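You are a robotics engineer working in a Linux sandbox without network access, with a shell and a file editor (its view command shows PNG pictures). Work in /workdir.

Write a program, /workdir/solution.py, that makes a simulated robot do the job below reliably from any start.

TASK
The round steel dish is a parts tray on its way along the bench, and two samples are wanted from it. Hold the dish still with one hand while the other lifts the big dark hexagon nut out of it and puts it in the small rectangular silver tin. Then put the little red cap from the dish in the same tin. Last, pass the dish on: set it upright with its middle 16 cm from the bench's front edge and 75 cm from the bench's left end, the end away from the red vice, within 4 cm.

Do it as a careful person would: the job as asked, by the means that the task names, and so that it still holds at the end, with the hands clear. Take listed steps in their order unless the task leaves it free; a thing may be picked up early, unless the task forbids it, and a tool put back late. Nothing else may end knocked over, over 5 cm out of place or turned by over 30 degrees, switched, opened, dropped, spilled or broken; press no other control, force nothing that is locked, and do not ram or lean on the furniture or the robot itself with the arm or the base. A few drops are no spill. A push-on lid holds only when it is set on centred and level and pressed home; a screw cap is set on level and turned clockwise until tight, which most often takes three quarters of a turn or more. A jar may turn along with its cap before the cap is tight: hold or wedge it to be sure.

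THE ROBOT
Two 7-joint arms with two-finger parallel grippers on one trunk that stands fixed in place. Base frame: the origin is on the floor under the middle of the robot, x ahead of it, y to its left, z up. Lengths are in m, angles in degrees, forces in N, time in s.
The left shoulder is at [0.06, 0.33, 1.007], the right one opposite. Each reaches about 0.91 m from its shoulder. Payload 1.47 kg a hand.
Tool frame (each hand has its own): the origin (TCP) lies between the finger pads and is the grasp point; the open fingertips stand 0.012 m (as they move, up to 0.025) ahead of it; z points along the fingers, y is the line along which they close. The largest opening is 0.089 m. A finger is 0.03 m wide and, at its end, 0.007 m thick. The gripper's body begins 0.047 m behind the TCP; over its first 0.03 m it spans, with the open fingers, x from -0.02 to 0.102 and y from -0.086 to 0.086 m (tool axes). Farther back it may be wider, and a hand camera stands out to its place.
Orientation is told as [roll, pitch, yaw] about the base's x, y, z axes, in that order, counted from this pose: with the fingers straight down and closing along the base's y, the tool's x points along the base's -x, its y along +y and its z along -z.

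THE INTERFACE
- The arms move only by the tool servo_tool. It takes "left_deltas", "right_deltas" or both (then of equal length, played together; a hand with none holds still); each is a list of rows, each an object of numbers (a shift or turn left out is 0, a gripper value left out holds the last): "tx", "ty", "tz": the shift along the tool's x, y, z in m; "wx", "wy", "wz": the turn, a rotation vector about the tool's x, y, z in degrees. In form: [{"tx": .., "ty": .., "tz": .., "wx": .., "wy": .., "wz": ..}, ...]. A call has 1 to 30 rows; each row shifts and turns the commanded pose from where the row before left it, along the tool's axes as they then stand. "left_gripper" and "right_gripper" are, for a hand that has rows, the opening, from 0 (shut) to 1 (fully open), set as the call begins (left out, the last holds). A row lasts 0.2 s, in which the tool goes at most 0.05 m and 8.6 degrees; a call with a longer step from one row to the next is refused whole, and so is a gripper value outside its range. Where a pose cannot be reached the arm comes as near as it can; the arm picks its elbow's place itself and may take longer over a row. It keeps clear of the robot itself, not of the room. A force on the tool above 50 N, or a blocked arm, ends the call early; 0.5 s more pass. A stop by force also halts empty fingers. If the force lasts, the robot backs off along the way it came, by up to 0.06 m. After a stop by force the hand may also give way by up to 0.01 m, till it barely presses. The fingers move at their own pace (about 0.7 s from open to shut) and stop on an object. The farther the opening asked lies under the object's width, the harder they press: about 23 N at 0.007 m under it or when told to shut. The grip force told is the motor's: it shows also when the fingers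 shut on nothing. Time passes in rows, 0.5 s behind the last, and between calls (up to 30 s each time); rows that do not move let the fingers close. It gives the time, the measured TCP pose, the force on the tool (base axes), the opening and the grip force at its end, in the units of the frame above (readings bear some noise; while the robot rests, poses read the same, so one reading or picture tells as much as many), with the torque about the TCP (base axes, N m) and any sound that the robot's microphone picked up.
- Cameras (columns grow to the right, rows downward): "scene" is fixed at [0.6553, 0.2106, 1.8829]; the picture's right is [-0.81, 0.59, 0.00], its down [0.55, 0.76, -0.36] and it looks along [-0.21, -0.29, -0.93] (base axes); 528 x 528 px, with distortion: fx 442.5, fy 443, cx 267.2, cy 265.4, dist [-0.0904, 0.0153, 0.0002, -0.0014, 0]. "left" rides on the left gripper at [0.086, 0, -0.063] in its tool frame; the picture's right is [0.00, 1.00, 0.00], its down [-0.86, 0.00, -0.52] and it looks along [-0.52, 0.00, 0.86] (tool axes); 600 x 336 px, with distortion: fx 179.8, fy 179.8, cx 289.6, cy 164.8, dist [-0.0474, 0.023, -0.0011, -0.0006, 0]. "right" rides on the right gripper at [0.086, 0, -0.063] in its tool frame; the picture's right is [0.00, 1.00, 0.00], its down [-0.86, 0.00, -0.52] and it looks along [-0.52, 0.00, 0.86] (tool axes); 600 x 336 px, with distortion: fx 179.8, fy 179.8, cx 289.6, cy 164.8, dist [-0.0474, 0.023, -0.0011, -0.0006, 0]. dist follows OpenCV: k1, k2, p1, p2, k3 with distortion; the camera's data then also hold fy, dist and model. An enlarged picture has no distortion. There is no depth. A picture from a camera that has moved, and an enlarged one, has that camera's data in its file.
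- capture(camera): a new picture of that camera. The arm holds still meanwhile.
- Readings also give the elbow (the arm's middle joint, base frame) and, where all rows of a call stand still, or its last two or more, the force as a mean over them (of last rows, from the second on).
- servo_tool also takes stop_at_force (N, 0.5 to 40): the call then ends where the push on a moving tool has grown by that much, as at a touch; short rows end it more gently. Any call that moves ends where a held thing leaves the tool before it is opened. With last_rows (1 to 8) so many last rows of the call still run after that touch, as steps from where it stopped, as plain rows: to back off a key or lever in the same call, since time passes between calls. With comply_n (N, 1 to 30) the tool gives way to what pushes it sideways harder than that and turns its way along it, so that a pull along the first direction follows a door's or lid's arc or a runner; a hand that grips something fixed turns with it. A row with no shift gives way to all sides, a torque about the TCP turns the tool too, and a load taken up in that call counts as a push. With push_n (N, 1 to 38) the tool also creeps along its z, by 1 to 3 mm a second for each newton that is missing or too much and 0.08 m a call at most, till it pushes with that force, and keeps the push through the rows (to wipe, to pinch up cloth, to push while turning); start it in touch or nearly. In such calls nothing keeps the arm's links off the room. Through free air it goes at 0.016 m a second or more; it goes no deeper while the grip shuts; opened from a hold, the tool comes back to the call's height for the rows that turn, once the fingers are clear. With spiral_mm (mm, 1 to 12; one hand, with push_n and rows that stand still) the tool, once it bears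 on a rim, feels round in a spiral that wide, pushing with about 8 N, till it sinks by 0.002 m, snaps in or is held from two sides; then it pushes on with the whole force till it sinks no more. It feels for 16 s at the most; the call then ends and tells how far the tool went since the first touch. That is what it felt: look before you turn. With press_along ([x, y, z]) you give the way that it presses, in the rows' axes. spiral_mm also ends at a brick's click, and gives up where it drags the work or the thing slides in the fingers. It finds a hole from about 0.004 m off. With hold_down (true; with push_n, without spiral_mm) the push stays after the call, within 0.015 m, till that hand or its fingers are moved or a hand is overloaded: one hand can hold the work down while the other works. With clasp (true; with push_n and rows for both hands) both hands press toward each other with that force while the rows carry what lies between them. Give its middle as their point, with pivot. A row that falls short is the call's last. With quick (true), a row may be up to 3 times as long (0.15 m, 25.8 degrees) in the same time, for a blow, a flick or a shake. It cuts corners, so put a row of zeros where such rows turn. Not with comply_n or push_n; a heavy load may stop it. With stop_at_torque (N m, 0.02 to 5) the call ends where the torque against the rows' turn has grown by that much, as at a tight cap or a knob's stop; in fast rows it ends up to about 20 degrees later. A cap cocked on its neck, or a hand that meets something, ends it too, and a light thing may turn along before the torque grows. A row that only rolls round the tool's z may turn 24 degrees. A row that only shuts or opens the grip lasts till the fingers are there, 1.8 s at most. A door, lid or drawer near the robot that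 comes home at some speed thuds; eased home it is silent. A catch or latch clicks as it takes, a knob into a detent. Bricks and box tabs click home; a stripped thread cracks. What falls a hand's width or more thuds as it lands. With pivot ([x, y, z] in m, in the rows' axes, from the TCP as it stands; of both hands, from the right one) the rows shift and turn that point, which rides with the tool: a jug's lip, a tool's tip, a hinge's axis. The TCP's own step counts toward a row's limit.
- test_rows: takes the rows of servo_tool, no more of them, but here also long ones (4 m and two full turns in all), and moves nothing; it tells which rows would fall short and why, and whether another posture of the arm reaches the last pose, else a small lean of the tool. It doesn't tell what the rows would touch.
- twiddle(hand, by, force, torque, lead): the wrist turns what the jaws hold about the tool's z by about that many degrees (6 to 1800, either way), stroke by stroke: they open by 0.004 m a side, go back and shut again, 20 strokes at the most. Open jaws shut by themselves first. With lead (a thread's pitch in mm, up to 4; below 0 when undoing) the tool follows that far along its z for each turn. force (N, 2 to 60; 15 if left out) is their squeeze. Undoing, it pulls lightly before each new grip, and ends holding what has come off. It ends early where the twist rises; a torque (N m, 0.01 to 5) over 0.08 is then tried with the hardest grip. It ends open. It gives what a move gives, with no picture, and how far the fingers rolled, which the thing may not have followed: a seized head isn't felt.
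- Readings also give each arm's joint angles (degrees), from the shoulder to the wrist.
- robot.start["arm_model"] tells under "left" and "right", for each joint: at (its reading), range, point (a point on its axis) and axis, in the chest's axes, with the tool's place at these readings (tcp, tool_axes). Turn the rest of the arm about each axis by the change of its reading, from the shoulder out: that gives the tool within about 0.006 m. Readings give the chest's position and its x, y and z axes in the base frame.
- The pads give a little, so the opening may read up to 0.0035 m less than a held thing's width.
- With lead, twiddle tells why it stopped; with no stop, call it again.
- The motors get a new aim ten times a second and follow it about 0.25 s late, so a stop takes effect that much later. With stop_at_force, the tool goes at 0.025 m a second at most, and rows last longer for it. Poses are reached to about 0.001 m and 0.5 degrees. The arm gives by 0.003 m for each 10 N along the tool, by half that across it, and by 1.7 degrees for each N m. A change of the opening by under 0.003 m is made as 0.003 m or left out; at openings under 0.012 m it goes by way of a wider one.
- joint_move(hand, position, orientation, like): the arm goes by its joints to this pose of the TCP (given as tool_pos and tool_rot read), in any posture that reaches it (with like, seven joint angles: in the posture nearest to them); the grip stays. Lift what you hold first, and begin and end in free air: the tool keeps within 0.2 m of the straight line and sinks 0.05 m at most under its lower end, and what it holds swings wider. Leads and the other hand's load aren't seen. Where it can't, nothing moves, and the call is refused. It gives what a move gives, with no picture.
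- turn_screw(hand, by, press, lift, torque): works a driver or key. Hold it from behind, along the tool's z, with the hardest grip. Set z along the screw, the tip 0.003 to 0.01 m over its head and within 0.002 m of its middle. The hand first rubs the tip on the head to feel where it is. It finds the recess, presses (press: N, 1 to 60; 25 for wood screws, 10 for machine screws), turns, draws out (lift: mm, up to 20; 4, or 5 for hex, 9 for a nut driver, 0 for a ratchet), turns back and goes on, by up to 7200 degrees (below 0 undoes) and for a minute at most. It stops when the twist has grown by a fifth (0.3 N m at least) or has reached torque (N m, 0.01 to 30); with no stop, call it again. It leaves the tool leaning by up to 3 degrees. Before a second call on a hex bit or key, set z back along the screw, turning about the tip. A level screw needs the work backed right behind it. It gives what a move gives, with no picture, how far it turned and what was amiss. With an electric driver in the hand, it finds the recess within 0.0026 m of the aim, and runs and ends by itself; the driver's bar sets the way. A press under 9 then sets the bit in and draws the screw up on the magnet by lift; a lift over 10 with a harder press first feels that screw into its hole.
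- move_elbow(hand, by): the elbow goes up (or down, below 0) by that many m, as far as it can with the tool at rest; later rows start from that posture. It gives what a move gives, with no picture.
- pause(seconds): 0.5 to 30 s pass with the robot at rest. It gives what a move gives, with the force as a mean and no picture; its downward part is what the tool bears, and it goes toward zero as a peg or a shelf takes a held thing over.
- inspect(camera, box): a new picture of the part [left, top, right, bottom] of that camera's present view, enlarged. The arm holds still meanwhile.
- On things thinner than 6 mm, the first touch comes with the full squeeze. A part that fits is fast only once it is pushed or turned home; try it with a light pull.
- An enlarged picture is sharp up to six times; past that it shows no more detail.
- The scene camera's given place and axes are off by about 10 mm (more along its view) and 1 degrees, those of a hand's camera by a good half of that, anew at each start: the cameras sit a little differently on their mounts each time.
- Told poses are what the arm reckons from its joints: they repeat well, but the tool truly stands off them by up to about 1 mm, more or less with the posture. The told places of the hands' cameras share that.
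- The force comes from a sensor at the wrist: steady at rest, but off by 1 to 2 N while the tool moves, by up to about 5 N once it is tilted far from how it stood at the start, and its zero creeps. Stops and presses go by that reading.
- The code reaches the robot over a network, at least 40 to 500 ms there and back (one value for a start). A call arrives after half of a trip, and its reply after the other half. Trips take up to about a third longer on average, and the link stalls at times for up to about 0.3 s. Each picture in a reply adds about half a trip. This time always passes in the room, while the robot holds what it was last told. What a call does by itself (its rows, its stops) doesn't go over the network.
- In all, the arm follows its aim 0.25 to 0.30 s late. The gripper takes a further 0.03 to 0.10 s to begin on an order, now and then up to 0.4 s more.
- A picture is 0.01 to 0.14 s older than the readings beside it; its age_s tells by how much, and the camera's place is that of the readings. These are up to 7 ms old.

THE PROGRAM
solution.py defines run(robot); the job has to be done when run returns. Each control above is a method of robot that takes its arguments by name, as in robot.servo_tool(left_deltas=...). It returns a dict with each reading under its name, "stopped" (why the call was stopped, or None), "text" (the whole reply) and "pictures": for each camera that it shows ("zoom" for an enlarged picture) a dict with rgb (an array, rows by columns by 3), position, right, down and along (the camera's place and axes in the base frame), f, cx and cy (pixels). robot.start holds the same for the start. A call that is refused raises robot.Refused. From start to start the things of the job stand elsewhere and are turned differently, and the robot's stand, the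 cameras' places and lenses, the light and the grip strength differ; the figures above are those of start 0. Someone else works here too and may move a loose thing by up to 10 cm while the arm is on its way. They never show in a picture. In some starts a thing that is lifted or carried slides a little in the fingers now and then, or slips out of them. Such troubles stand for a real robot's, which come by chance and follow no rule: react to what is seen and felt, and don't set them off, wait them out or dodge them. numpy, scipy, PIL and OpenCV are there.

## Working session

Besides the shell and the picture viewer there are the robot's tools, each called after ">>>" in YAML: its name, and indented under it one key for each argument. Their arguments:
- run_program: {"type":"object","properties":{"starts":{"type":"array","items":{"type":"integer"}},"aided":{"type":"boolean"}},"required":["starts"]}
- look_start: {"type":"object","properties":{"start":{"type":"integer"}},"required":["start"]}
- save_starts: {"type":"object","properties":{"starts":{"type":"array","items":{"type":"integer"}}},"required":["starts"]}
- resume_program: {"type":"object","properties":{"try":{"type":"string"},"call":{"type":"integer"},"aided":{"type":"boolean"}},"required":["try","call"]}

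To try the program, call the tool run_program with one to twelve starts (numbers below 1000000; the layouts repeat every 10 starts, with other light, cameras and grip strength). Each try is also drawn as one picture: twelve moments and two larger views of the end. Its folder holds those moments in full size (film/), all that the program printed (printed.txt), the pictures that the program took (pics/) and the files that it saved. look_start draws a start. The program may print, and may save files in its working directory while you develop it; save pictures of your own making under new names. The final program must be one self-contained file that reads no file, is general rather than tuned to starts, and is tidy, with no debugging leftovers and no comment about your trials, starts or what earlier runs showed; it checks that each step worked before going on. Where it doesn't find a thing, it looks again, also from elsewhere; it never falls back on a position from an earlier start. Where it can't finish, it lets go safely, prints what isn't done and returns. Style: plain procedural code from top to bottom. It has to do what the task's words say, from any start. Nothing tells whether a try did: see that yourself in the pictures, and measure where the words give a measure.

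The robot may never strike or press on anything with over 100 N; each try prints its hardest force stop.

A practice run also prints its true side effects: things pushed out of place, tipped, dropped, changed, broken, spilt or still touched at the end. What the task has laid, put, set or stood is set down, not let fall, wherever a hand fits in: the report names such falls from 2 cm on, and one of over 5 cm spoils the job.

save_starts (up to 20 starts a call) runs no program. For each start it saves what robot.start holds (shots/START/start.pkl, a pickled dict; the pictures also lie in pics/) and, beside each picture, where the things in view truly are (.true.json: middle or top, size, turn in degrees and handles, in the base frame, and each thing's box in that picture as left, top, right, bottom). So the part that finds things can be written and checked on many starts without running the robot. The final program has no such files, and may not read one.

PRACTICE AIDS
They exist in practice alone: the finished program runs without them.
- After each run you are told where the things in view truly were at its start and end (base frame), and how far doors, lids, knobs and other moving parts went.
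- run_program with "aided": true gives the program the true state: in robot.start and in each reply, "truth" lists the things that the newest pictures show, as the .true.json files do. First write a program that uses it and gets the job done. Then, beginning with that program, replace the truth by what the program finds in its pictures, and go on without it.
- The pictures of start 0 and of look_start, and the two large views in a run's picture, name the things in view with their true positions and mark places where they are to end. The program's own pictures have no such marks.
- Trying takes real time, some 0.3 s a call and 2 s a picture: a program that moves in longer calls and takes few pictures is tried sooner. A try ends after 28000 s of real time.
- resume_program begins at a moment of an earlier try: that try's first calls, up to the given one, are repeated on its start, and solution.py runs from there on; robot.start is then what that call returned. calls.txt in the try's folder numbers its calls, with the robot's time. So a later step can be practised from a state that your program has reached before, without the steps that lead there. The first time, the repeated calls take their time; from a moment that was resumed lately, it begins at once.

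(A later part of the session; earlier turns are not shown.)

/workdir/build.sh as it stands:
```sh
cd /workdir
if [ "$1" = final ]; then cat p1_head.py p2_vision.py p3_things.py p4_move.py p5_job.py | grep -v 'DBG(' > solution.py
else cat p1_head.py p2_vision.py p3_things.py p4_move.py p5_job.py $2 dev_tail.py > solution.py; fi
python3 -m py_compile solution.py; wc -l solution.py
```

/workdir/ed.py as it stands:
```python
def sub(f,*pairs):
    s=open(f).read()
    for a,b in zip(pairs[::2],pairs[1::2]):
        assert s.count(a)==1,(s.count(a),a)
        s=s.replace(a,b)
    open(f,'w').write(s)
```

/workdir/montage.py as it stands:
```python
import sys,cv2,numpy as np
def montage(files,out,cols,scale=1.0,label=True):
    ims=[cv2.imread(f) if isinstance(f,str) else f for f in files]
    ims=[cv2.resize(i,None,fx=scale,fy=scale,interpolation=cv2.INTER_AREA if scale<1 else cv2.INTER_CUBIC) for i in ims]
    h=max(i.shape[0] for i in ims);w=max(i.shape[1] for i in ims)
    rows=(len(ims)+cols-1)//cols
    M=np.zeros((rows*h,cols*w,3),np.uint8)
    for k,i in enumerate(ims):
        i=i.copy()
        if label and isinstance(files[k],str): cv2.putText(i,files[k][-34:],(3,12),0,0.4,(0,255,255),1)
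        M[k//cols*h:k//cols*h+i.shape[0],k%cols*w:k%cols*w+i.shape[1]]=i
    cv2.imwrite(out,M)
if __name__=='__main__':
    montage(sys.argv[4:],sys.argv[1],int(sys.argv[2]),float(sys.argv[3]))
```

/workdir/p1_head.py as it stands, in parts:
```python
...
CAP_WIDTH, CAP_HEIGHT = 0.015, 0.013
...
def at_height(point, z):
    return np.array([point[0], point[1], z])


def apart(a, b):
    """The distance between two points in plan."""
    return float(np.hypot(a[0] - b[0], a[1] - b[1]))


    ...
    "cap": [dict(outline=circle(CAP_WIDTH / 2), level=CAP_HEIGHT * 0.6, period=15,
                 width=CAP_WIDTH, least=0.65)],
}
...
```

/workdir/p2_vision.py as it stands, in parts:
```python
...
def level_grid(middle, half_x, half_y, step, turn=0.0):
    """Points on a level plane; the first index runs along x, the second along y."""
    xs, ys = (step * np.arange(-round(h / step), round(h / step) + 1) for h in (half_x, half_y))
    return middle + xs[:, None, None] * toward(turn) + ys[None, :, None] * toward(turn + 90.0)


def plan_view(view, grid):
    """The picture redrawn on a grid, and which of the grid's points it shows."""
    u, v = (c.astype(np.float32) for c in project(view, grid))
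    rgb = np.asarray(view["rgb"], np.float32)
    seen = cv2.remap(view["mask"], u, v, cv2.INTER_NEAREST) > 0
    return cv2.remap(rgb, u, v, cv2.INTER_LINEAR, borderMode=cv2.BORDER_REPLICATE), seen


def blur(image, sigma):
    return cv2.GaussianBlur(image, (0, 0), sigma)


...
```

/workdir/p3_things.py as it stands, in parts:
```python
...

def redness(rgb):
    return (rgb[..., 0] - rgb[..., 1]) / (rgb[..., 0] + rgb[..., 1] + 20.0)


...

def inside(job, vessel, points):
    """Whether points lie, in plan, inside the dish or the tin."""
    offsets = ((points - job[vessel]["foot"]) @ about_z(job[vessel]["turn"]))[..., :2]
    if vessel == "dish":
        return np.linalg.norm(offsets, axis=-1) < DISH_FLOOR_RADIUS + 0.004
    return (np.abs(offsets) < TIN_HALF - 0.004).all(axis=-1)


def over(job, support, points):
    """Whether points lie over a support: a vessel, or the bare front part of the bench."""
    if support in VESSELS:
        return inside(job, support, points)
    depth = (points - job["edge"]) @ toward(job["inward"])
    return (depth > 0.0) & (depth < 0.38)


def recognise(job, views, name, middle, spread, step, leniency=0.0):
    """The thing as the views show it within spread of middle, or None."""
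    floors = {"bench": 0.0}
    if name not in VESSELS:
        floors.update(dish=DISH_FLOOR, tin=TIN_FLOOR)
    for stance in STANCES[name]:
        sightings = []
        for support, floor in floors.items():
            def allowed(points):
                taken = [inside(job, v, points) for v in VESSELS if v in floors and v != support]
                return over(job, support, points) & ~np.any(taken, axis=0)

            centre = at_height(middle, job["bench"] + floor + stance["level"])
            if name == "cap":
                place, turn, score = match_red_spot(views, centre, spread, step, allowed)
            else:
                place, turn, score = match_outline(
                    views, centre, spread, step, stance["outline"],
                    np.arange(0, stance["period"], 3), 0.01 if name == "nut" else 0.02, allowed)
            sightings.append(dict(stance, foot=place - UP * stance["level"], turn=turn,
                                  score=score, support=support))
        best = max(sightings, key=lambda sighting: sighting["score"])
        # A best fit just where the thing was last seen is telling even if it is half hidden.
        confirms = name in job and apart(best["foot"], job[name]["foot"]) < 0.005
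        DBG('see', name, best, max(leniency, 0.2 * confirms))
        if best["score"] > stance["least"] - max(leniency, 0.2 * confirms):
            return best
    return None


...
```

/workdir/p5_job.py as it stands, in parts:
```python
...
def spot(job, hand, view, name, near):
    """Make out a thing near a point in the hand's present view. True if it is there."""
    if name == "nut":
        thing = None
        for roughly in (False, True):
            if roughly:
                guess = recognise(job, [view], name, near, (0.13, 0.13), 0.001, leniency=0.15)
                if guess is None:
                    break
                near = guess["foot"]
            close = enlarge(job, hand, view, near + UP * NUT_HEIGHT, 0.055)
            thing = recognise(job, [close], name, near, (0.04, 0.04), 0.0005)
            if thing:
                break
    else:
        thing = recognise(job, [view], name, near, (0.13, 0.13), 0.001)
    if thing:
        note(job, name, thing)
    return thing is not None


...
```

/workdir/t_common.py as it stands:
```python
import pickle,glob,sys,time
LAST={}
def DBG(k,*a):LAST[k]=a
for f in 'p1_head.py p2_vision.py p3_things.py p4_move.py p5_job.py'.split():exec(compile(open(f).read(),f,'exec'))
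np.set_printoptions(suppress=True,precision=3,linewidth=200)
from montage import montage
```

View /workdir/my/a.png

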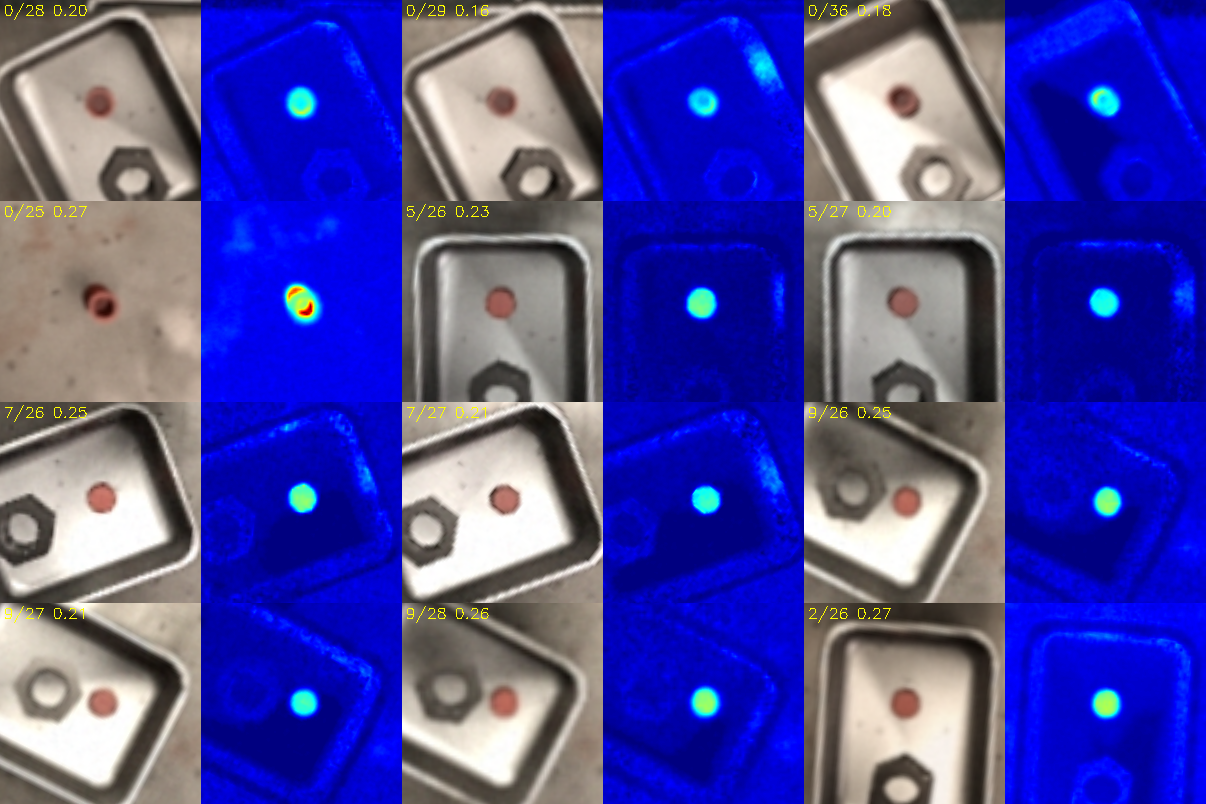

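```bash
cd /workdir && cat > t6.py <<'EOF'
exec(open('t_common.py').read())
from multiprocessing import Pool
def score_map(view,grid,step,mode):
    radii = np.linalg.norm(level_grid(np.zeros(3), 0.02, 0.02, step), axis=-1)
    rgb, seen = plan_view(view, grid)
    if mode==0:
        disc, ring = radii < CAP_WIDTH / 2, (radii > 0.011) & (radii < 0.02)
        stencil = (disc / disc.sum() - ring / ring.sum()).astype(np.float32)
        red = np.clip((redness(rgb) - 0.13) / 0.12, 0, 1) * seen
        return cv2.filter2D(red.astype(np.float32), -1, stencil)
    lo,sp,w,orange=mode
    disc, ring = radii < 0.0062, (radii > 0.012) & (radii < 0.02)
    stencil = (disc / disc.sum() - w*ring / ring.sum()).astype(np.float32)
    r,g,b=rgb.transpose(2,0,1)
    R=(r-g-orange*np.maximum(g-b,0))/(r+g+20)
    R8=np.clip(R*255+40,0,255).astype(np.uint8)
    bg=np.minimum((cv2.medianBlur(R8,41).astype(np.float32)-40)/255,0.12)
    red=np.clip((R-bg-lo)/sp,0,1)*seen
    return cv2.filter2D(red.astype(np.float32), -1, stencil)
modes=[0,(0.05,0.08,1,0),(0.05,0.08,2,0),(0.06,0.08,2,0),(0.05,0.07,2,.5),(0.04,0.07,2,1),(0.05,0.07,2,1),(0.05,0.07,3,1)]
def one(f):
    P=pickle.load(open(f,'rb'));out=[]
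    job=P[-1]['job']
    for i,v in enumerate(P):
        if i<13 or v['rgb'].shape[0]!=336 or 'dust cap' not in v['TR']:continue
        c=np.array(v['TR']['dust cap']['centre'])
        mid=at_height(v['position'],c[2]+0.001)
        g=level_grid(mid,0.25,0.27,0.001)
        d=np.linalg.norm((g-c)[...,:2],axis=-1)
        ok=over(job,'bench',g)
        vis=plan_view(v,c[None,None])[1][0,0] and apart(c,mid)<0.12
        row=[]
        for m in modes:
            s=score_map(v,g,0.001,m)*ok
            fs=s*(d>0.025)
            row.append((s[d<0.004].max() if vis and (d<0.004).any() else np.nan,fs.max(),g.reshape(-1,3)[fs.argmax()]))
        out.append((f,i,row))
    return out
R=sum(Pool(8).map(one,sorted(glob.glob('runs/00[78]*/pics.pkl'))),[])
for k,m in enumerate(modes):
    t=np.array([r[2][k][0] for r in R]);f=np.array([r[2][k][1] for r in R])
    print(m,'true',np.sort(t[~np.isnan(t)])[:26].round(2),'\n   false',np.sort(f)[::-1][:16].round(2))
k=6
print([(r[0][5:15],r[1],round(r[2][k][0],2)) for r in R if r[2][k][0]<0.8])
print([(r[0][5:15],r[1],round(r[2][k][1],2),r[2][k][2]) for r in R if r[2][k][1]>0.3])
EOF
python3 t6.py
```

```text
0 true [0.02 0.08 0.12 0.17 0.17 0.2  0.25 0.25 0.25 0.25 0.29 0.29 0.31 0.36 0.37 0.38 0.39 0.4  0.41 0.44 0.5  0.5  0.51 0.51 0.53 0.57] 
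   false [0.83 0.76 0.74 0.68 0.66 0.63 0.61 0.61 0.56 0.56 0.56 0.56 0.51 0.49 0.47 0.38]
(0.05, 0.08, 1, 0) true [0.21 0.29 0.51 0.51 0.52 0.52 0.55 0.59 0.61 0.61 0.77 0.89 0.94 0.95 0.96 0.98 0.98 0.98 0.99 0.99 0.99 1.   1.   1.   1.   1.  ] 
   false [0.91 0.9  0.87 0.87 0.83 0.83 0.83 0.83 0.82 0.81 0.8  0.79 0.79 0.77 0.77 0.77]
(0.05, 0.08, 2, 0) true [0.21 0.29 0.48 0.51 0.51 0.51 0.55 0.59 0.61 0.61 0.77 0.89 0.94 0.95 0.96 0.97 0.98 0.98 0.99 0.99 0.99 0.99 0.99 1.   1.   1.  ] 
   false [0.89 0.87 0.87 0.81 0.8  0.8  0.79 0.75 0.74 0.71 0.7  0.7  0.7  0.7  0.7  0.69]
(0.06, 0.08, 2, 0) true [0.17 0.28 0.48 0.48 0.48 0.49 0.52 0.57 0.61 0.61 0.74 0.83 0.88 0.9  0.92 0.95 0.96 0.97 0.97 0.98 0.98 0.99 0.99 0.99 0.99 1.  ] 
   false [0.89 0.87 0.79 0.78 0.77 0.74 0.74 0.71 0.7  0.7  0.69 0.69 0.68 0.68 0.67 0.67]
(0.05, 0.07, 2, 0.5) true [0.23 0.32 0.5  0.52 0.52 0.54 0.56 0.6  0.61 0.61 0.77 0.82 0.96 0.96 0.97 0.97 0.97 0.98 0.99 0.99 0.99 0.99 0.99 1.   1.   1.  ] 
   false [0.9  0.9  0.87 0.85 0.8  0.79 0.78 0.76 0.72 0.72 0.71 0.71 0.71 0.71 0.71 0.7 ]
(0.04, 0.07, 2, 1) true [0.28 0.36 0.51 0.53 0.54 0.55 0.56 0.61 0.61 0.61 0.78 0.78 0.95 0.96 0.96 0.96 0.97 0.97 0.98 0.98 0.99 0.99 0.99 0.99 1.   1.  ] 
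   false [0.93 0.9  0.89 0.88 0.81 0.79 0.77 0.74 0.74 0.73 0.73 0.72 0.72 0.71 0.71 0.7 ]
(0.05, 0.07, 2, 1) true [0.24 0.34 0.5  0.51 0.51 0.53 0.54 0.59 0.61 0.61 0.68 0.76 0.91 0.93 0.94 0.95 0.96 0.97 0.97 0.98 0.98 0.99 0.99 0.99 1.   1.  ] 
   false [0.9  0.88 0.88 0.81 0.8  0.79 0.73 0.73 0.72 0.72 0.71 0.7  0.69 0.69 0.69 0.69]
(0.05, 0.07, 3, 1) true [0.24 0.33 0.49 0.49 0.51 0.53 0.54 0.59 0.61 0.61 0.68 0.76 0.91 0.93 0.94 0.95 0.95 0.96 0.97 0.97 0.97 0.99 0.99 0.99 1.   1.  ] 
   false [0.89 0.88 0.84 0.81 0.79 0.71 0.71 0.7  0.7  0.69 0.65 0.65 0.63 0.63 0.62 0.62]
[('007_start3', 25, np.float32(0.61)), ('008_start0', 27, np.float32(0.51)), ('008_start1', 25, np.float32(0.51)), ('008_start2', 25, np.float32(0.34)), ('008_start4', 25, np.float32(0.53)), ('008_start5', 18, np.float32(0.76)), ('008_start5', 25, np.float32(0.24)), ('008_start6', 19, np.float32(0.68)), ('008_start6', 25, np.float32(0.54)), ('008_start7', 25, np.float32(0.59)), ('008_start8', 25, np.float32(0.5)), ('008_start9', 25, np.float32(0.61))]
[('007_start0', 14, np.float32(0.53), array([0.62 , 0.038, 0.952])), ('007_start0', 15, np.float32(0.57), array([0.621, 0.038, 0.952])), ('007_start0', 17, np.float32(0.69), array([0.617, 0.035, 0.952])), ('007_start0', 18, np.float32(0.81), array([ 0.53 , -0.18 ,  0.952])), ('007_start3', 14, np.float32(0.59), array([ 0.569, -0.015,  0.952])), ('007_start3', 15, np.float32(0.6), array([ 0.568, -0.015,  0.952])), ('007_start3', 17, np.float32(0.62), array([ 0.567, -0.014,  0.952])), ('007_start3', 19, np.float32(0.33), array([0.592, 0.007, 0.952])), ('007_start3', 22, np.float32(0.44), array([ 0.472, -0.647,  0.952])), ('007_start3', 24, np.float32(0.45), array([ 0.574, -0.   ,  0.952])), ('007_start3', 25, np.float32(0.69), array([ 0.487, -0.469,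  0.991])), ('007_start3', 28, np.float32(0.36), array([ 0.473, -0.198,  0.942])), ('008_start0', 14, np.float32(0.63), array([0.619, 0.033, 0.952])), ('008_start0', 15, np.float32(0.62), array([0.618, 0.035, 0.952])), ('008_start0', 17, np.float32(0.66), array([0.62 , 0.036, 0.952])), ('008_start0', 18, np.float32(0.88), array([ 0.531, -0.18 ,  0.952])), ('008_start0', 24, np.float32(0.63), array([0.648, 0.059, 0.952])), ('008_start0', 27, np.float32(0.48), array([ 0.571, -0.449,  0.99 ])), ('008_start0', 29, np.float32(0.61), array([ 0.55 , -0.318,  0.942])), ('008_start1', 14, np.float32(0.62), array([ 0.623, -0.06 ,  0.952])), ('008_start1', 15, np.float32(0.63), array([ 0.623, -0.059,  0.952])), ('008_start1', 17, np.float32(0.69), array([ 0.623, -0.058,  0.952])), ('008_start1', 19, np.float32(0.59), array([ 0.642, -0.043,  0.952])), ('008_start1', 24, np.float32(0.62), array([ 0.649, -0.033,  0.952])), ('008_start2', 14, np.float32(0.73), array([ 0.521, -0.063,  0.952])), ('008_start2', 15, np.float32(0.56), array([ 0.519, -0.065,  0.952])), ('008_start2', 17, np.float32(0.52), array([ 0.519, -0.066,  0.952])), ('008_start2', 19, np.float32(0.45), array([ 0.547, -0.04 ,  0.952])), ('008_start2', 21, np.float32(0.51), array([ 0.429, -0.595,  0.952])), ('008_start2', 24, np.float32(0.53), array([ 0.524, -0.049,  0.952])), ('008_start2', 25, np.float32(0.61), array([ 0.422, -0.548,  0.989])), ('008_start4', 13, np.float32(0.72), array([ 0.533, -0.757,  0.952])), ('008_start4', 14, np.float32(0.59), array([ 0.615, -0.02 ,  0.952])), ('008_start4', 15, np.float32(0.46), array([ 0.616, -0.018,  0.952])), ('008_start4', 17, np.float32(0.35), array([ 0.62 , -0.011,  0.952])), ('008_start4', 18, np.float32(0.79), array([ 0.529, -0.214,  0.952])), ('008_start4', 22, np.float32(0.64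), array([ 0.54 , -0.735,  0.952])), ('008_start4', 26, np.float32(0.56), array([ 0.522, -0.72 ,  0.942])), ('008_start4', 28, np.float32(0.7), array([0.536, 0.211, 0.942])), ('008_start5', 14, np.float32(0.51), array([ 0.573, -0.009,  0.952])), ('008_start5', 15, np.float32(0.36), array([ 0.566, -0.016,  0.952])), ('008_start5', 17, np.float32(0.38), array([ 0.573, -0.006,  0.952])), ('008_start5', 19, np.float32(0.54), array([0.59 , 0.005, 0.952])), ('008_start5', 24, np.float32(0.63), array([0.573, 0.   , 0.952])), ('008_start5', 25, np.float32(0.46), array([ 0.519, -0.54 ,  0.99 ])), ('008_start5', 31, np.float32(0.8), array([0.489, 0.218, 0.942])), ('008_start6', 13, np.float32(0.71), array([ 0.436, -0.568,  0.952])), ('008_start6', 14, np.float32(0.65), array([0.517, 0.028, 0.952])), ('008_start6', 15, np.float32(0.48), array([0.519, 0.032, 0.952])), ('008_start6', 17, np.float32(0.34), array([0.517, 0.033, 0.952])), ('008_start6', 22, np.float32(0.69), array([ 0.439, -0.562,  0.953])), ('008_start6', 24, np.float32(0.57), array([0.527, 0.054, 0.952])), ('008_start6', 25, np.float32(0.64), array([ 0.43 , -0.219,  0.989])), ('008_start6', 26, np.float32(0.72), array([ 0.429, -0.595,  0.942])), ('008_start7', 14, np.float32(0.56), array([ 0.614, -0.019,  0.952])), ('008_start7', 15, np.float32(0.62), array([ 0.621, -0.011,  0.952])), ('008_start7', 17, np.float32(0.68), array([ 0.619, -0.013,  0.952])), ('008_start7', 18, np.float32(0.73), array([ 0.529, -0.229,  0.952])), ('008_start7', 24, np.float32(0.46), array([ 0.523, -0.311,  0.952])), ('008_start7', 31, np.float32(0.88), array([0.536, 0.217, 0.942])), ('008_start8', 15, np.float32(0.63), array([ 0.519, -0.014,  0.952])), ('008_start8', 17, np.float32(0.56), array([ 0.519, -0.012,  0.952])), ('008_start8', 19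, np.float32(0.52), array([0.54 , 0.01 , 0.952])), ('008_start8', 24, np.float32(0.53), array([0.523, 0.004, 0.952])), ('008_start8', 25, np.float32(0.69), array([ 0.489, -0.543,  0.99 ])), ('008_start9', 14, np.float32(0.36), array([ 0.62 , -0.016,  0.952])), ('008_start9', 15, np.float32(0.56), array([ 0.618, -0.015,  0.952])), ('008_start9', 17, np.float32(0.61), array([ 0.62 , -0.014,  0.952])), ('008_start9', 18, np.float32(0.62), array([ 0.53 , -0.215,  0.952])), ('008_start9', 35, np.float32(0.9), array([0.538, 0.213, 0.942]))]
```

```bash
cd /workdir && cat >> t6.py <<'EOF'
print('-----')
k=2;ims=[];C={}
for r in sorted(R,key=lambda r:-r[2][k][1])[:40]:
    if r[0] not in C:C[r[0]]=pickle.load(open(r[0],'rb'))
    v=C[r[0]][r[1]]
    if v['cam']!='right':continue
    rgb,seen=plan_view(v,level_grid(r[2][k][2],0.05,0.05,0.0005))
    a=np.ascontiguousarray(rgb[...,::-1]).astype(np.uint8)
    cv2.putText(a,f'{r[0][14]}/{r[1]} {r[2][k][1]:.2f}',(3,15),0,0.5,(0,255,255),1);ims.append(a)
montage(ims[:18],'my/a.png',6,1)
EOF
sed -i 's/^print(\[/#print([/' t6.py; python3 t6.py | tail -1
```

```text
-----
```

View /workdir/my/a.png

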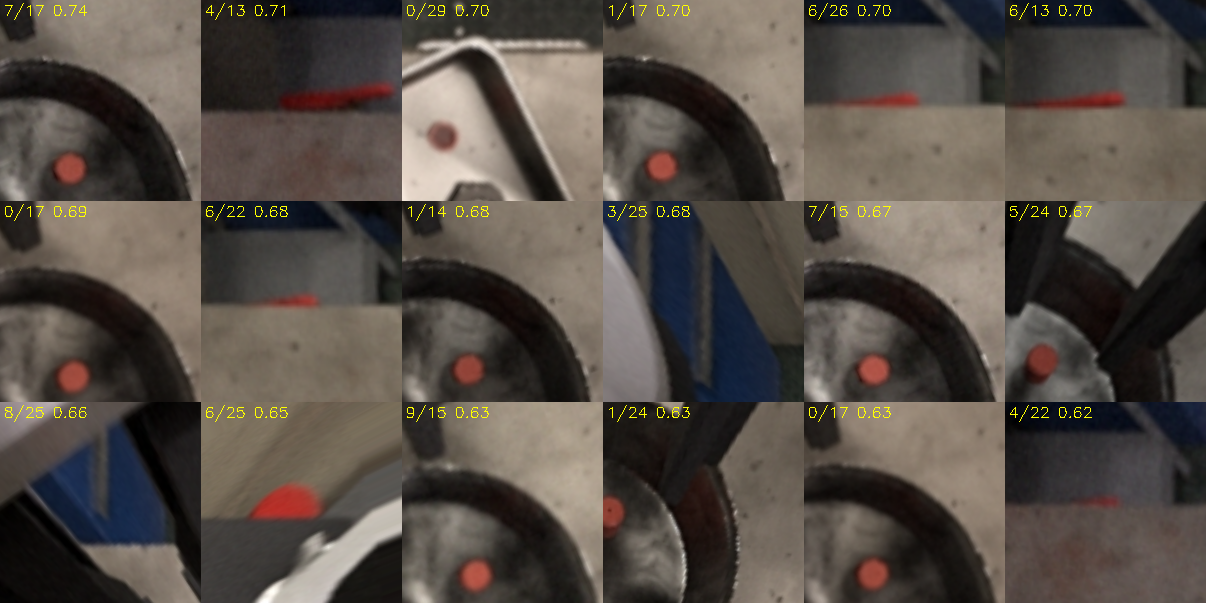

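```bash
cd /workdir && python3 - <<'EOF'
from ed import sub
sub('t6.py','lo,sp,w,orange=mode','lo,sp,w,off=mode',"R=(r-g-orange*np.maximum(g-b,0))/(r+g+20)","R=np.maximum((r-g)/(r+g+off),0)",
"modes=[0,(0.05,0.08,1,0),(0.05,0.08,2,0),(0.06,0.08,2,0),(0.05,0.07,2,.5),(0.04,0.07,2,1),(0.05,0.07,2,1),(0.05,0.07,3,1)]",
"modes=[(0.04,0.06,2,100),(0.04,0.05,2,150),(0.035,0.05,2,200),(0.05,0.05,2,100),(0.03,0.04,2,300),(0.03,0.05,2,300),(0.04,0.07,2,100)]",
"if i<13 or","if i<13 or v['cam']!='right' or v['TR'].get('dust cap',{'centre':[0,0,1]})['centre'][2]>0.97 or",
"ok=over(job,'bench',g)","ok=over(job,'bench',g-[0.008,0,0])")
EOF
python3 t6.py
```

```text
(0.04, 0.06, 2, 100) true [0.88 0.94 0.95 0.97 0.98 0.99 1.   1.   1.   1.   1.   1.   1.   1.   1.   1.   1.   1.   1.   1.   1.   1.   1.   1.   1.   1.  ] 
   false [0.69 0.68 0.68 0.6  0.59 0.5  0.33 0.23 0.21 0.17 0.16 0.16 0.15 0.15 0.14 0.13]
(0.04, 0.05, 2, 150) true [0.83 0.94 0.94 0.96 0.96 0.97 0.99 0.99 0.99 0.99 0.99 1.   1.   1.   1.   1.   1.   1.   1.   1.   1.   1.   1.   1.   1.   1.  ] 
   false [0.68 0.67 0.67 0.6  0.56 0.29 0.19 0.12 0.1  0.09 0.08 0.07 0.07 0.07 0.06 0.06]
(0.035, 0.05, 2, 200) true [0.71 0.9  0.92 0.92 0.93 0.95 0.97 0.97 0.98 0.98 0.98 0.99 0.99 0.99 1.   1.   1.   1.   1.   1.   1.   1.   1.   1.   1.   1.  ] 
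   false [0.67 0.66 0.66 0.6  0.54 0.18 0.13 0.12 0.12 0.12 0.11 0.1  0.09 0.09 0.09 0.09]
(0.05, 0.05, 2, 100) true [0.86 0.93 0.94 0.97 0.98 0.99 0.99 1.   1.   1.   1.   1.   1.   1.   1.   1.   1.   1.   1.   1.   1.   1.   1.   1.   1.   1.  ] 
   false [0.69 0.68 0.67 0.6  0.57 0.46 0.29 0.13 0.1  0.09 0.08 0.08 0.08 0.07 0.06 0.06]
(0.03, 0.04, 2, 300) true [0.65 0.83 0.89 0.93 0.95 0.95 0.95 0.95 0.96 0.97 0.98 0.99 0.99 1.   1.   1.   1.   1.   1.   1.   1.   1.   1.   1.   1.   1.  ] 
   false [0.66 0.66 0.65 0.59 0.51 0.2  0.19 0.19 0.16 0.16 0.16 0.16 0.15 0.15 0.14 0.13]
(0.03, 0.05, 2, 300) true [0.53 0.74 0.79 0.83 0.84 0.85 0.86 0.87 0.88 0.91 0.95 0.96 0.97 0.97 0.98 0.98 0.98 0.98 0.99 0.99 0.99 0.99 0.99 0.99 1.   1.  ] 
   false [0.65 0.64 0.63 0.58 0.47 0.16 0.16 0.15 0.13 0.13 0.13 0.13 0.12 0.12 0.11 0.1 ]
(0.04, 0.07, 2, 100) true [0.8  0.89 0.91 0.93 0.95 0.98 0.98 0.98 0.98 0.99 0.99 0.99 0.99 0.99 0.99 0.99 1.   1.   1.   1.   1.   1.   1.   1.   1.   1.  ] 
   false [0.68 0.68 0.67 0.6  0.57 0.43 0.28 0.2  0.18 0.14 0.14 0.14 0.13 0.13 0.12 0.11]
-----
```

```bash
cd /workdir && cat > e2.py <<'EOF'
from ed import sub
s=open('p3_things.py').read()
a=s.index('def redness(rgb):');b=s.index('def inside(')
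s=s[:a]+'''def red_patches(rgb):
    """From 0 to 1, how clearly each pixel is redder than its surroundings."""
    redness = np.maximum(rgb[..., 0] - rgb[..., 1], 0.0) / (rgb[..., 0] + rgb[..., 1] + 120.0)
    around = cv2.medianBlur((redness * 255).astype(np.uint8), 41) / np.float32(255)
    return np.clip((redness - np.minimum(around, 0.12) - 0.04) / 0.05, 0, 1)


def match_red_spot(view, middle, spread, step, allowed):
    """Where a red spot of the cap's size is, with no red around it: place, turn and score."""
    grid = level_grid(middle, spread[0] + 0.02, spread[1] + 0.02, step)
    radii = np.linalg.norm(level_grid(np.zeros(3), 0.02, 0.02, step), axis=-1)
    disc, ring = radii < 0.0062, (radii > 0.012) & (radii < 0.02)
    stencil = (disc / disc.sum() - 2 * ring / ring.sum()).astype(np.float32)
    rgb, seen = plan_view(view, grid)
    red = (red_patches(rgb) * seen).astype(np.float32)
    score = cv2.filter2D(red, -1, stencil) * allowed(grid)
    best = (score * blur(red, 0.005 / step)).argmax()
    return grid.reshape(-1, 3)[best], 0.0, float(score.flat[best])


'''+s[b:]
open('p3_things.py','w').write(s)
sub('p3_things.py','match_red_spot(views, centre','match_red_spot(views[0], centre','(depth > 0.0)','(depth > 0.006)')
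sub('p1_head.py','width=CAP_WIDTH, least=0.65','width=CAP_WIDTH, least=0.75')
sub('p5_job.py','''        if name == "nut":
            hold_dish_still''','''        if name == "nut" and job[name]["support"] == "dish":
            hold_dish_still''')
EOF
python3 e2.py; cat > t7.py <<'EOF'
exec(open('t_common.py').read())
E=[]
for f in sorted(glob.glob('runs/00[78]*/pics.pkl')):
    P=pickle.load(open(f,'rb'))
    for i,v in enumerate(P):
        if i<15 or v['cam']!='right' or v['rgb'].shape[0]!=336 or 'dust cap' not in v['TR']:continue
        c=np.array(v['TR']['dust cap']['centre'])
        if c[2]>0.97 or apart(c,v['position'])>0.12 or not plan_view(v,c[None,None])[1][0,0]:continue
        job=dict(v['job']);job.pop('cap',0)
        recognise(job,[v],'cap',c,(0.13,0.13),0.001);b=LAST['see'][1]
        E.append([b['score'],*(b['foot']-c)[:2]*1000,(b['foot'][2]+0.0075-c[2])*1000])
E=np.array(E);print(len(E),np.sort(E[:,0])[:10],np.sort(np.hypot(E[:,1],E[:,2]))[::-1][:20],np.abs(E[:,3]).max())
EOF
python3 t7.py; bash build.sh
```

```text
66 [0.907 0.97  0.982 0.986 0.992 0.992 0.993 0.995 0.999 0.999] [2.236 2.236 2.236 2.236 2.236 2.    2.    2.    1.414 1.414 1.414 1.414 1.414 1.414 1.414 1.414 1.414 1.414 1.414 1.414] 1.4473016228045976
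1095 solution.py
```

>>> run_program:
  starts: [10,11,12,13,14,15,16,17,18,19,20,21]
  aided: true

```text
start 10: the program ran to its end; ended at 188 s after 91 calls; force stops 0; side effects: none; picture: runs/009_start10/film.png
truly, at the start (base frame, m): steel parts dish middle [0.68, 0.0, 0.951], turned -90.0 degrees; head nut middle [0.688, -0.012, 0.954], turned -90.0 degrees; small rocker cover middle [0.582, -0.343, 0.95], turned 116.0 degrees; dust cap middle [0.655, 0.02, 0.951], turned -90.0 degrees; workbench front edge top [0.645, 0.05, 0.93], turned -90.0 degrees
truly, at the end (base frame, m): steel parts dish middle [0.683, 0.238, 0.951], turned -89.0 degrees; head nut middle [0.605, -0.331, 0.944], turned -92.0 degrees; small rocker cover middle [0.582, -0.343, 0.95], turned 116.0 degrees; dust cap middle [0.565, -0.352, 0.941], turned -131.0 degrees; workbench front edge top [0.645, 0.05, 0.93], turned -90.0 degrees; spanner drawer middle [0.671, -0.285, 0.8], slid to 0.0 (shut 0.0, open 0.34); wire brush middle [0.821, 0.34, 0.948], turned -87.0 degrees
truly, parts that move: spanner drawer slides from 0 (shut) to 340 (open) mm: 0 at the start, 0 to 0 on the way, 0 at the end; gauge plunger slides from 0 (shut) to 10 (open) mm: 2 at the start, 2 to 2 on the way, 2 at the end
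Done: the nut and the cap are in the tin, and the dish is passed on.

start 11: the program ran to its end; ended at 173 s after 92 calls; force stops 0; side effects: none; picture: runs/009_start11/film.png
truly, at the start (base frame, m): steel parts dish middle [0.68, -0.1, 0.951], turned -90.0 degrees; head nut middle [0.688, -0.112, 0.954], turned -90.0 degrees; small rocker cover middle [0.609, -0.501, 0.95], turned 114.0 degrees; dust cap middle [0.655, -0.08, 0.951], turned -90.0 degrees; workbench front edge top [0.645, -0.05, 0.93], turned -90.0 degrees
truly, at the end (base frame, m): steel parts dish middle [0.681, 0.138, 0.951], turned -90.0 degrees; head nut middle [0.632, -0.491, 0.944], turned -158.0 degrees; small rocker cover middle [0.609, -0.501, 0.95], turned 114.0 degrees; dust cap middle [0.597, -0.507, 0.941], turned -30.0 degrees; workbench front edge top [0.645, -0.05, 0.93], turned -90.0 degrees; spanner drawer middle [0.672, -0.385, 0.8], slid to 0.0 (shut 0.0, open 0.34)
truly, parts that move: spanner drawer slides from 0 (shut) to 340 (open) mm: 0 at the start, 0 to 0 on the way, 0 at the end; gauge plunger slides from 0 (shut) to 10 (open) mm: 2 at the start, 2 to 2 on the way, 2 at the end; lamp switch turns from -12 (shut) to 12 (open) degrees: 12 at the start, 12 to 12 on the way, 12 at the end; socket drawer slides from 0 (shut) to 340 (open) mm: 0 at the start, 0 to 0 on the way, 0 at the end
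Done: the nut and the cap are in the tin, and the dish is passed on.

start 12: the program ran to its end; ended at 190 s after 94 calls; force stops 0; side effects: none; picture: runs/009_start12/film.png
truly, at the start (base frame, m): steel parts dish middle [0.58, -0.1, 0.951], turned -90.0 degrees; head nut middle [0.588, -0.112, 0.954], turned -90.0 degrees; small rocker cover middle [0.51, -0.399, 0.95], turned -94.0 degrees; dust cap middle [0.555, -0.08, 0.951], turned -90.0 degrees; workbench front edge top [0.545, -0.05, 0.93], turned -90.0 degrees
truly, at the end (base frame, m): steel parts dish middle [0.582, 0.139, 0.951], turned -92.0 degrees; head nut middle [0.537, -0.401, 0.944], turned -179.0 degrees; small rocker cover middle [0.51, -0.399, 0.95], turned -94.0 degrees; dust cap middle [0.496, -0.399, 0.941], turned -52.0 degrees; workbench front edge top [0.545, -0.05, 0.93], turned -90.0 degrees; wire brush middle [0.721, 0.24, 0.948], turned -87.0 degrees; rubber mallet middle [0.745, -0.1, 0.959], turned -86.0 degrees; inlet valve middle [0.775, -0.53, 1.024], turned -90.0 degrees
truly, parts that move: spanner drawer slides from 0 (shut) to 340 (open) mm: 0 at the start, 0 to 0 on the way, 0 at the end; gauge plunger slides from 0 (shut) to 10 (open) mm: 2 at the start, 2 to 2 on the way, 2 at the end; lamp switch turns from -12 (shut) to 12 (open) degrees: 12 at the start, 12 to 12 on the way, 12 at the end; reel drum turns from 0 (shut) to 360 (open) degrees: -0 at the start, -0 to -0 on the way, -0 at the end
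Done: the nut and the cap are in the tin, and the dish is passed on.

start 13: the program ran to its end; ended at 177 s after 91 calls; force stops 0; side effects: none; picture: runs/009_start13/film.png
truly, at the start (base frame, m): steel parts dish middle [0.63, -0.05, 0.951], turned -90.0 degrees; head nut middle [0.638, -0.062, 0.954], turned -90.0 degrees; small rocker cover middle [0.677, -0.388, 0.95], turned -17.0 degrees; dust cap middle [0.605, -0.03, 0.951], turned -90.0 degrees; workbench front edge top [0.595, 0.0, 0.93], turned -90.0 degrees
truly, at the end (base frame, m): steel parts dish middle [0.633, 0.187, 0.951], turned -93.0 degrees; head nut middle [0.682, -0.379, 0.944], turned -176.0 degrees; small rocker cover middle [0.677, -0.388, 0.95], turned -17.0 degrees; dust cap middle [0.665, -0.409, 0.941], turned 2.0 degrees; workbench front edge top [0.595, 0.0, 0.93], turned -90.0 degrees; spanner drawer middle [0.622, -0.335, 0.8], slid to 0.0 (shut 0.0, open 0.34); wire brush middle [0.771, 0.29, 0.948], turned -87.0 degrees; rubber mallet middle [0.795, -0.05, 0.959], turned -86.0 degrees
truly, parts that move: spanner drawer slides from 0 (shut) to 340 (open) mm: 0 at the start, 0 to 0 on the way, 0 at the end; gauge plunger slides from 0 (shut) to 10 (open) mm: 2 at the start, 2 to 2 on the way, 2 at the end
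Done: the nut and the cap are in the tin, and the dish is passed on.

start 14: the program ran to its end; ended at 193 s after 104 calls; force stops 0; side effects: none; picture: runs/009_start14/film.png
truly, at the start (base frame, m): steel parts dish middle [0.68, -0.05, 0.951], turned -90.0 degrees; head nut middle [0.688, -0.062, 0.954], turned -90.0 degrees; small rocker cover middle [0.73, -0.514, 0.95], turned 25.0 degrees; dust cap middle [0.655, -0.03, 0.951], turned -90.0 degrees; workbench front edge top [0.645, 0.0, 0.93], turned -90.0 degrees
truly, at the end (base frame, m): steel parts dish middle [0.681, 0.19, 0.951], turned -90.0 degrees; head nut middle [0.74, -0.537, 0.944], turned 174.0 degrees; small rocker cover middle [0.73, -0.514, 0.95], turned 25.0 degrees; dust cap middle [0.725, -0.505, 0.941], turned 25.0 degrees; workbench front edge top [0.645, 0.0, 0.93], turned -90.0 degrees; spanner drawer middle [0.672, -0.335, 0.8], slid to 0.0 (shut 0.0, open 0.34); wire brush middle [0.821, 0.29, 0.948], turned -87.0 degrees
truly, parts that move: spanner drawer slides from 0 (shut) to 340 (open) mm: 0 at the start, 0 to 0 on the way, 0 at the end; gauge plunger slides from 0 (shut) to 10 (open) mm: 2 at the start, 2 to 2 on the way, 2 at the end
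Done: the nut and the cap are in the tin, and the dish is passed on.

start 15: the program ran to its end; ended at 181 s after 92 calls; force stops 0; side effects: none; picture: runs/009_start15/film.png
truly, at the start (base frame, m): steel parts dish middle [0.63, -0.05, 0.951], turned -90.0 degrees; head nut middle [0.638, -0.062, 0.954], turned -90.0 degrees; small rocker cover middle [0.548, -0.381, 0.95], turned 91.0 degrees; dust cap middle [0.605, -0.03, 0.951], turned -90.0 degrees; workbench front edge top [0.595, 0.0, 0.93], turned -90.0 degrees
truly, at the end (base frame, m): steel parts dish middle [0.631, 0.186, 0.951], turned -91.0 degrees; head nut middle [0.572, -0.38, 0.944], turned -176.0 degrees; small rocker cover middle [0.548, -0.381, 0.95], turned 91.0 degrees; dust cap middle [0.53, -0.382, 0.941], turned -77.0 degrees; workbench front edge top [0.595, 0.0, 0.93], turned -90.0 degrees; spanner drawer middle [0.622, -0.335, 0.8], slid to 0.0 (shut 0.0, open 0.34); wire brush middle [0.771, 0.29, 0.948], turned -87.0 degrees; rubber mallet middle [0.795, -0.05, 0.959], turned -86.0 degrees
truly, parts that move: spanner drawer slides from 0 (shut) to 340 (open) mm: 0 at the start, 0 to 0 on the way, 0 at the end; gauge plunger slides from 0 (shut) to 10 (open) mm: 2 at the start, 2 to 2 on the way, 2 at the end
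Done: the nut and the cap are in the tin, and the dish is passed on.

start 16: the program ran to its end; ended at 188 s after 104 calls; force stops 0; side effects: none; picture: runs/009_start16/film.png
truly, at the start (base frame, m): steel parts dish middle [0.58, 0.0, 0.951], turned -90.0 degrees; head nut middle [0.588, -0.012, 0.954], turned -90.0 degrees; small rocker cover middle [0.642, -0.324, 0.95], turned 0.0 degrees; dust cap middle [0.555, 0.02, 0.951], turned -90.0 degrees; workbench front edge top [0.545, 0.05, 0.93], turned -90.0 degrees
truly, at the end (base frame, m): steel parts dish middle [0.582, 0.237, 0.951], turned -92.0 degrees; head nut middle [0.641, -0.355, 0.944], turned 91.0 degrees; small rocker cover middle [0.642, -0.324, 0.95], turned 0.0 degrees; dust cap middle [0.643, -0.31, 0.941], turned -2.0 degrees; workbench front edge top [0.545, 0.05, 0.93], turned -90.0 degrees; wire brush middle [0.721, 0.34, 0.948], turned -87.0 degrees; inlet valve middle [0.775, -0.43, 1.024], turned -90.0 degrees; rubber mallet middle [0.745, 0.0, 0.959], turned -86.0 degrees; exhaust valve middle [0.775, -0.52, 1.024], turned -90.0 degrees
truly, parts that move: spanner drawer slides from 0 (shut) to 340 (open) mm: 0 at the start, 0 to 0 on the way, 0 at the end; gauge plunger slides from 0 (shut) to 10 (open) mm: 2 at the start, 2 to 2 on the way, 2 at the end
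Done: the nut and the cap are in the tin, and the dish is passed on.

start 17: the program ran to its end; ended at 192 s after 90 calls; force stops 0; side effects: none; picture: runs/009_start17/film.png
truly, at the start (base frame, m): steel parts dish middle [0.68, -0.05, 0.951], turned -90.0 degrees; head nut middle [0.688, -0.062, 0.954], turned -90.0 degrees; small rocker cover middle [0.619, -0.413, 0.95], turned -160.0 degrees; dust cap middle [0.655, -0.03, 0.951], turned -90.0 degrees; workbench front edge top [0.645, 0.0, 0.93], turned -90.0 degrees
truly, at the end (base frame, m): steel parts dish middle [0.682, 0.18, 0.951], turned -93.0 degrees; head nut middle [0.629, -0.438, 0.944], turned 171.0 degrees; small rocker cover middle [0.619, -0.413, 0.95], turned -160.0 degrees; dust cap middle [0.614, -0.401, 0.941], turned 156.0 degrees; workbench front edge top [0.645, 0.0, 0.93], turned -90.0 degrees; spanner drawer middle [0.671, -0.335, 0.8], slid to 0.0 (shut 0.0, open 0.34); wire brush middle [0.821, 0.29, 0.948], turned -87.0 degrees
truly, parts that move: spanner drawer slides from 0 (shut) to 340 (open) mm: 0 at the start, 0 to 0 on the way, 0 at the end; gauge plunger slides from 0 (shut) to 10 (open) mm: 2 at the start, 2 to 2 on the way, 2 at the end
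Done: the nut and the cap are in the tin, and the dish is passed on.

start 18: the program ran to its end; ended at 172 s after 96 calls; force stops 0; side effects: none; picture: runs/009_start18/film.png
truly, at the start (base frame, m): steel parts dish middle [0.58, -0.05, 0.951], turned -90.0 degrees; head nut middle [0.588, -0.062, 0.954], turned -90.0 degrees; small rocker cover middle [0.589, -0.459, 0.95], turned 153.0 degrees; dust cap middle [0.555, -0.03, 0.951], turned -90.0 degrees; workbench front edge top [0.545, 0.0, 0.93], turned -90.0 degrees
truly, at the end (base frame, m): steel parts dish middle [0.583, 0.187, 0.951], turned -93.0 degrees; head nut middle [0.6, -0.435, 0.944], turned -114.0 degrees; small rocker cover middle [0.589, -0.459, 0.95], turned 153.0 degrees; dust cap middle [0.581, -0.474, 0.941], turned -16.0 degrees; workbench front edge top [0.545, 0.0, 0.93], turned -90.0 degrees; wire brush middle [0.721, 0.29, 0.948], turned -87.0 degrees; spanner drawer middle [0.571, -0.335, 0.8], slid to 0.0 (shut 0.0, open 0.34); rubber mallet middle [0.745, -0.05, 0.959], turned -86.0 degrees; inlet valve middle [0.775, -0.48, 1.024], turned -90.0 degrees
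truly, parts that move: spanner drawer slides from 0 (shut) to 340 (open) mm: 0 at the start, 0 to 0 on the way, 0 at the end; gauge plunger slides from 0 (shut) to 10 (open) mm: 2 at the start, 2 to 2 on the way, 2 at the end
Done: the nut and the cap are in the tin, and the dish is passed on.

start 19: the program ran to its end; ended at 157 s after 91 calls; force stops 0; side effects: none; picture: runs/009_start19/film.png
truly, at the start (base frame, m): steel parts dish middle [0.68, -0.05, 0.951], turned -90.0 degrees; head nut middle [0.688, -0.062, 0.954], turned -90.0 degrees; small rocker cover middle [0.657, -0.336, 0.95], turned 153.0 degrees; dust cap middle [0.655, -0.03, 0.951], turned -90.0 degrees; workbench front edge top [0.645, 0.0, 0.93], turned -90.0 degrees
truly, at the end (base frame, m): steel parts dish middle [0.688, 0.179, 0.951], turned -85.0 degrees; head nut middle [0.668, -0.315, 0.944], turned -60.0 degrees; small rocker cover middle [0.657, -0.336, 0.95], turned 153.0 degrees; dust cap middle [0.646, -0.353, 0.941], turned -75.0 degrees; workbench front edge top [0.645, 0.0, 0.93], turned -90.0 degrees; spanner drawer middle [0.671, -0.335, 0.8], slid to 0.0 (shut 0.0, open 0.34); wire brush middle [0.821, 0.29, 0.948], turned -87.0 degrees
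truly, parts that move: spanner drawer slides from 0 (shut) to 340 (open) mm: 0 at the start, 0 to 0 on the way, 0 at the end; gauge plunger slides from 0 (shut) to 10 (open) mm: 2 at the start, 2 to 2 on the way, 2 at the end
Done: the nut and the cap are in the tin, and the dish is passed on.

start 20: the program ran to its end; ended at 207 s after 94 calls; force stops 0; side effects: none; picture: runs/009_start20/film.png
truly, at the start (base frame, m): steel parts dish middle [0.68, 0.0, 0.951], turned -90.0 degrees; head nut middle [0.688, -0.012, 0.954], turned -90.0 degrees; small rocker cover middle [0.582, -0.343, 0.95], turned 116.0 degrees; dust cap middle [0.655, 0.02, 0.951], turned -90.0 degrees; workbench front edge top [0.645, 0.05, 0.93], turned -90.0 degrees
truly, at the end (base frame, m): steel parts dish middle [0.682, 0.239, 0.951], turned -90.0 degrees; head nut middle [0.606, -0.331, 0.944], turned -91.0 degrees; small rocker cover middle [0.582, -0.343, 0.95], turned 116.0 degrees; dust cap middle [0.566, -0.351, 0.941], turned -116.0 degrees; workbench front edge top [0.645, 0.05, 0.93], turned -90.0 degrees; spanner drawer middle [0.672, -0.285, 0.8], slid to 0.0 (shut 0.0, open 0.34); wire brush middle [0.821, 0.34, 0.948], turned -87.0 degrees
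truly, parts that move: spanner drawer slides from 0 (shut) to 340 (open) mm: 0 at the start, 0 to 0 on the way, 0 at the end; gauge plunger slides from 0 (shut) to 10 (open) mm: 2 at the start, 2 to 2 on the way, 2 at the end
Done: the nut and the cap are in the tin, and the dish is passed on.

start 21: the program ran to its end; ended at 179 s after 91 calls; force stops 0; side effects: none; picture: runs/009_start21/film.png
truly, at the start (base frame, m): steel parts dish middle [0.68, -0.1, 0.951], turned -90.0 degrees; head nut middle [0.688, -0.112, 0.954], turned -90.0 degrees; small rocker cover middle [0.609, -0.501, 0.95], turned 114.0 degrees; dust cap middle [0.655, -0.08, 0.951], turned -90.0 degrees; workbench front edge top [0.645, -0.05, 0.93], turned -90.0 degrees
truly, at the end (base frame, m): steel parts dish middle [0.684, 0.137, 0.951], turned -90.0 degrees; head nut middle [0.633, -0.49, 0.944], turned -157.0 degrees; small rocker cover middle [0.609, -0.501, 0.95], turned 114.0 degrees; dust cap middle [0.594, -0.506, 0.941], turned -39.0 degrees; workbench front edge top [0.645, -0.05, 0.93], turned -90.0 degrees; spanner drawer middle [0.672, -0.385, 0.8], slid to 0.0 (shut 0.0, open 0.34)
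truly, parts that move: spanner drawer slides from 0 (shut) to 340 (open) mm: 0 at the start, 0 to 0 on the way, 0 at the end; gauge plunger slides from 0 (shut) to 10 (open) mm: 2 at the start, 2 to 2 on the way, 2 at the end; lamp switch turns from -12 (shut) to 12 (open) degrees: 12 at the start, 12 to 12 on the way, 12 at the end; socket drawer slides from 0 (shut) to 340 (open) mm: 0 at the start, 0 to 0 on the way, 0 at the end
Done: the nut and the cap are in the tin, and the dish is passed on.
```

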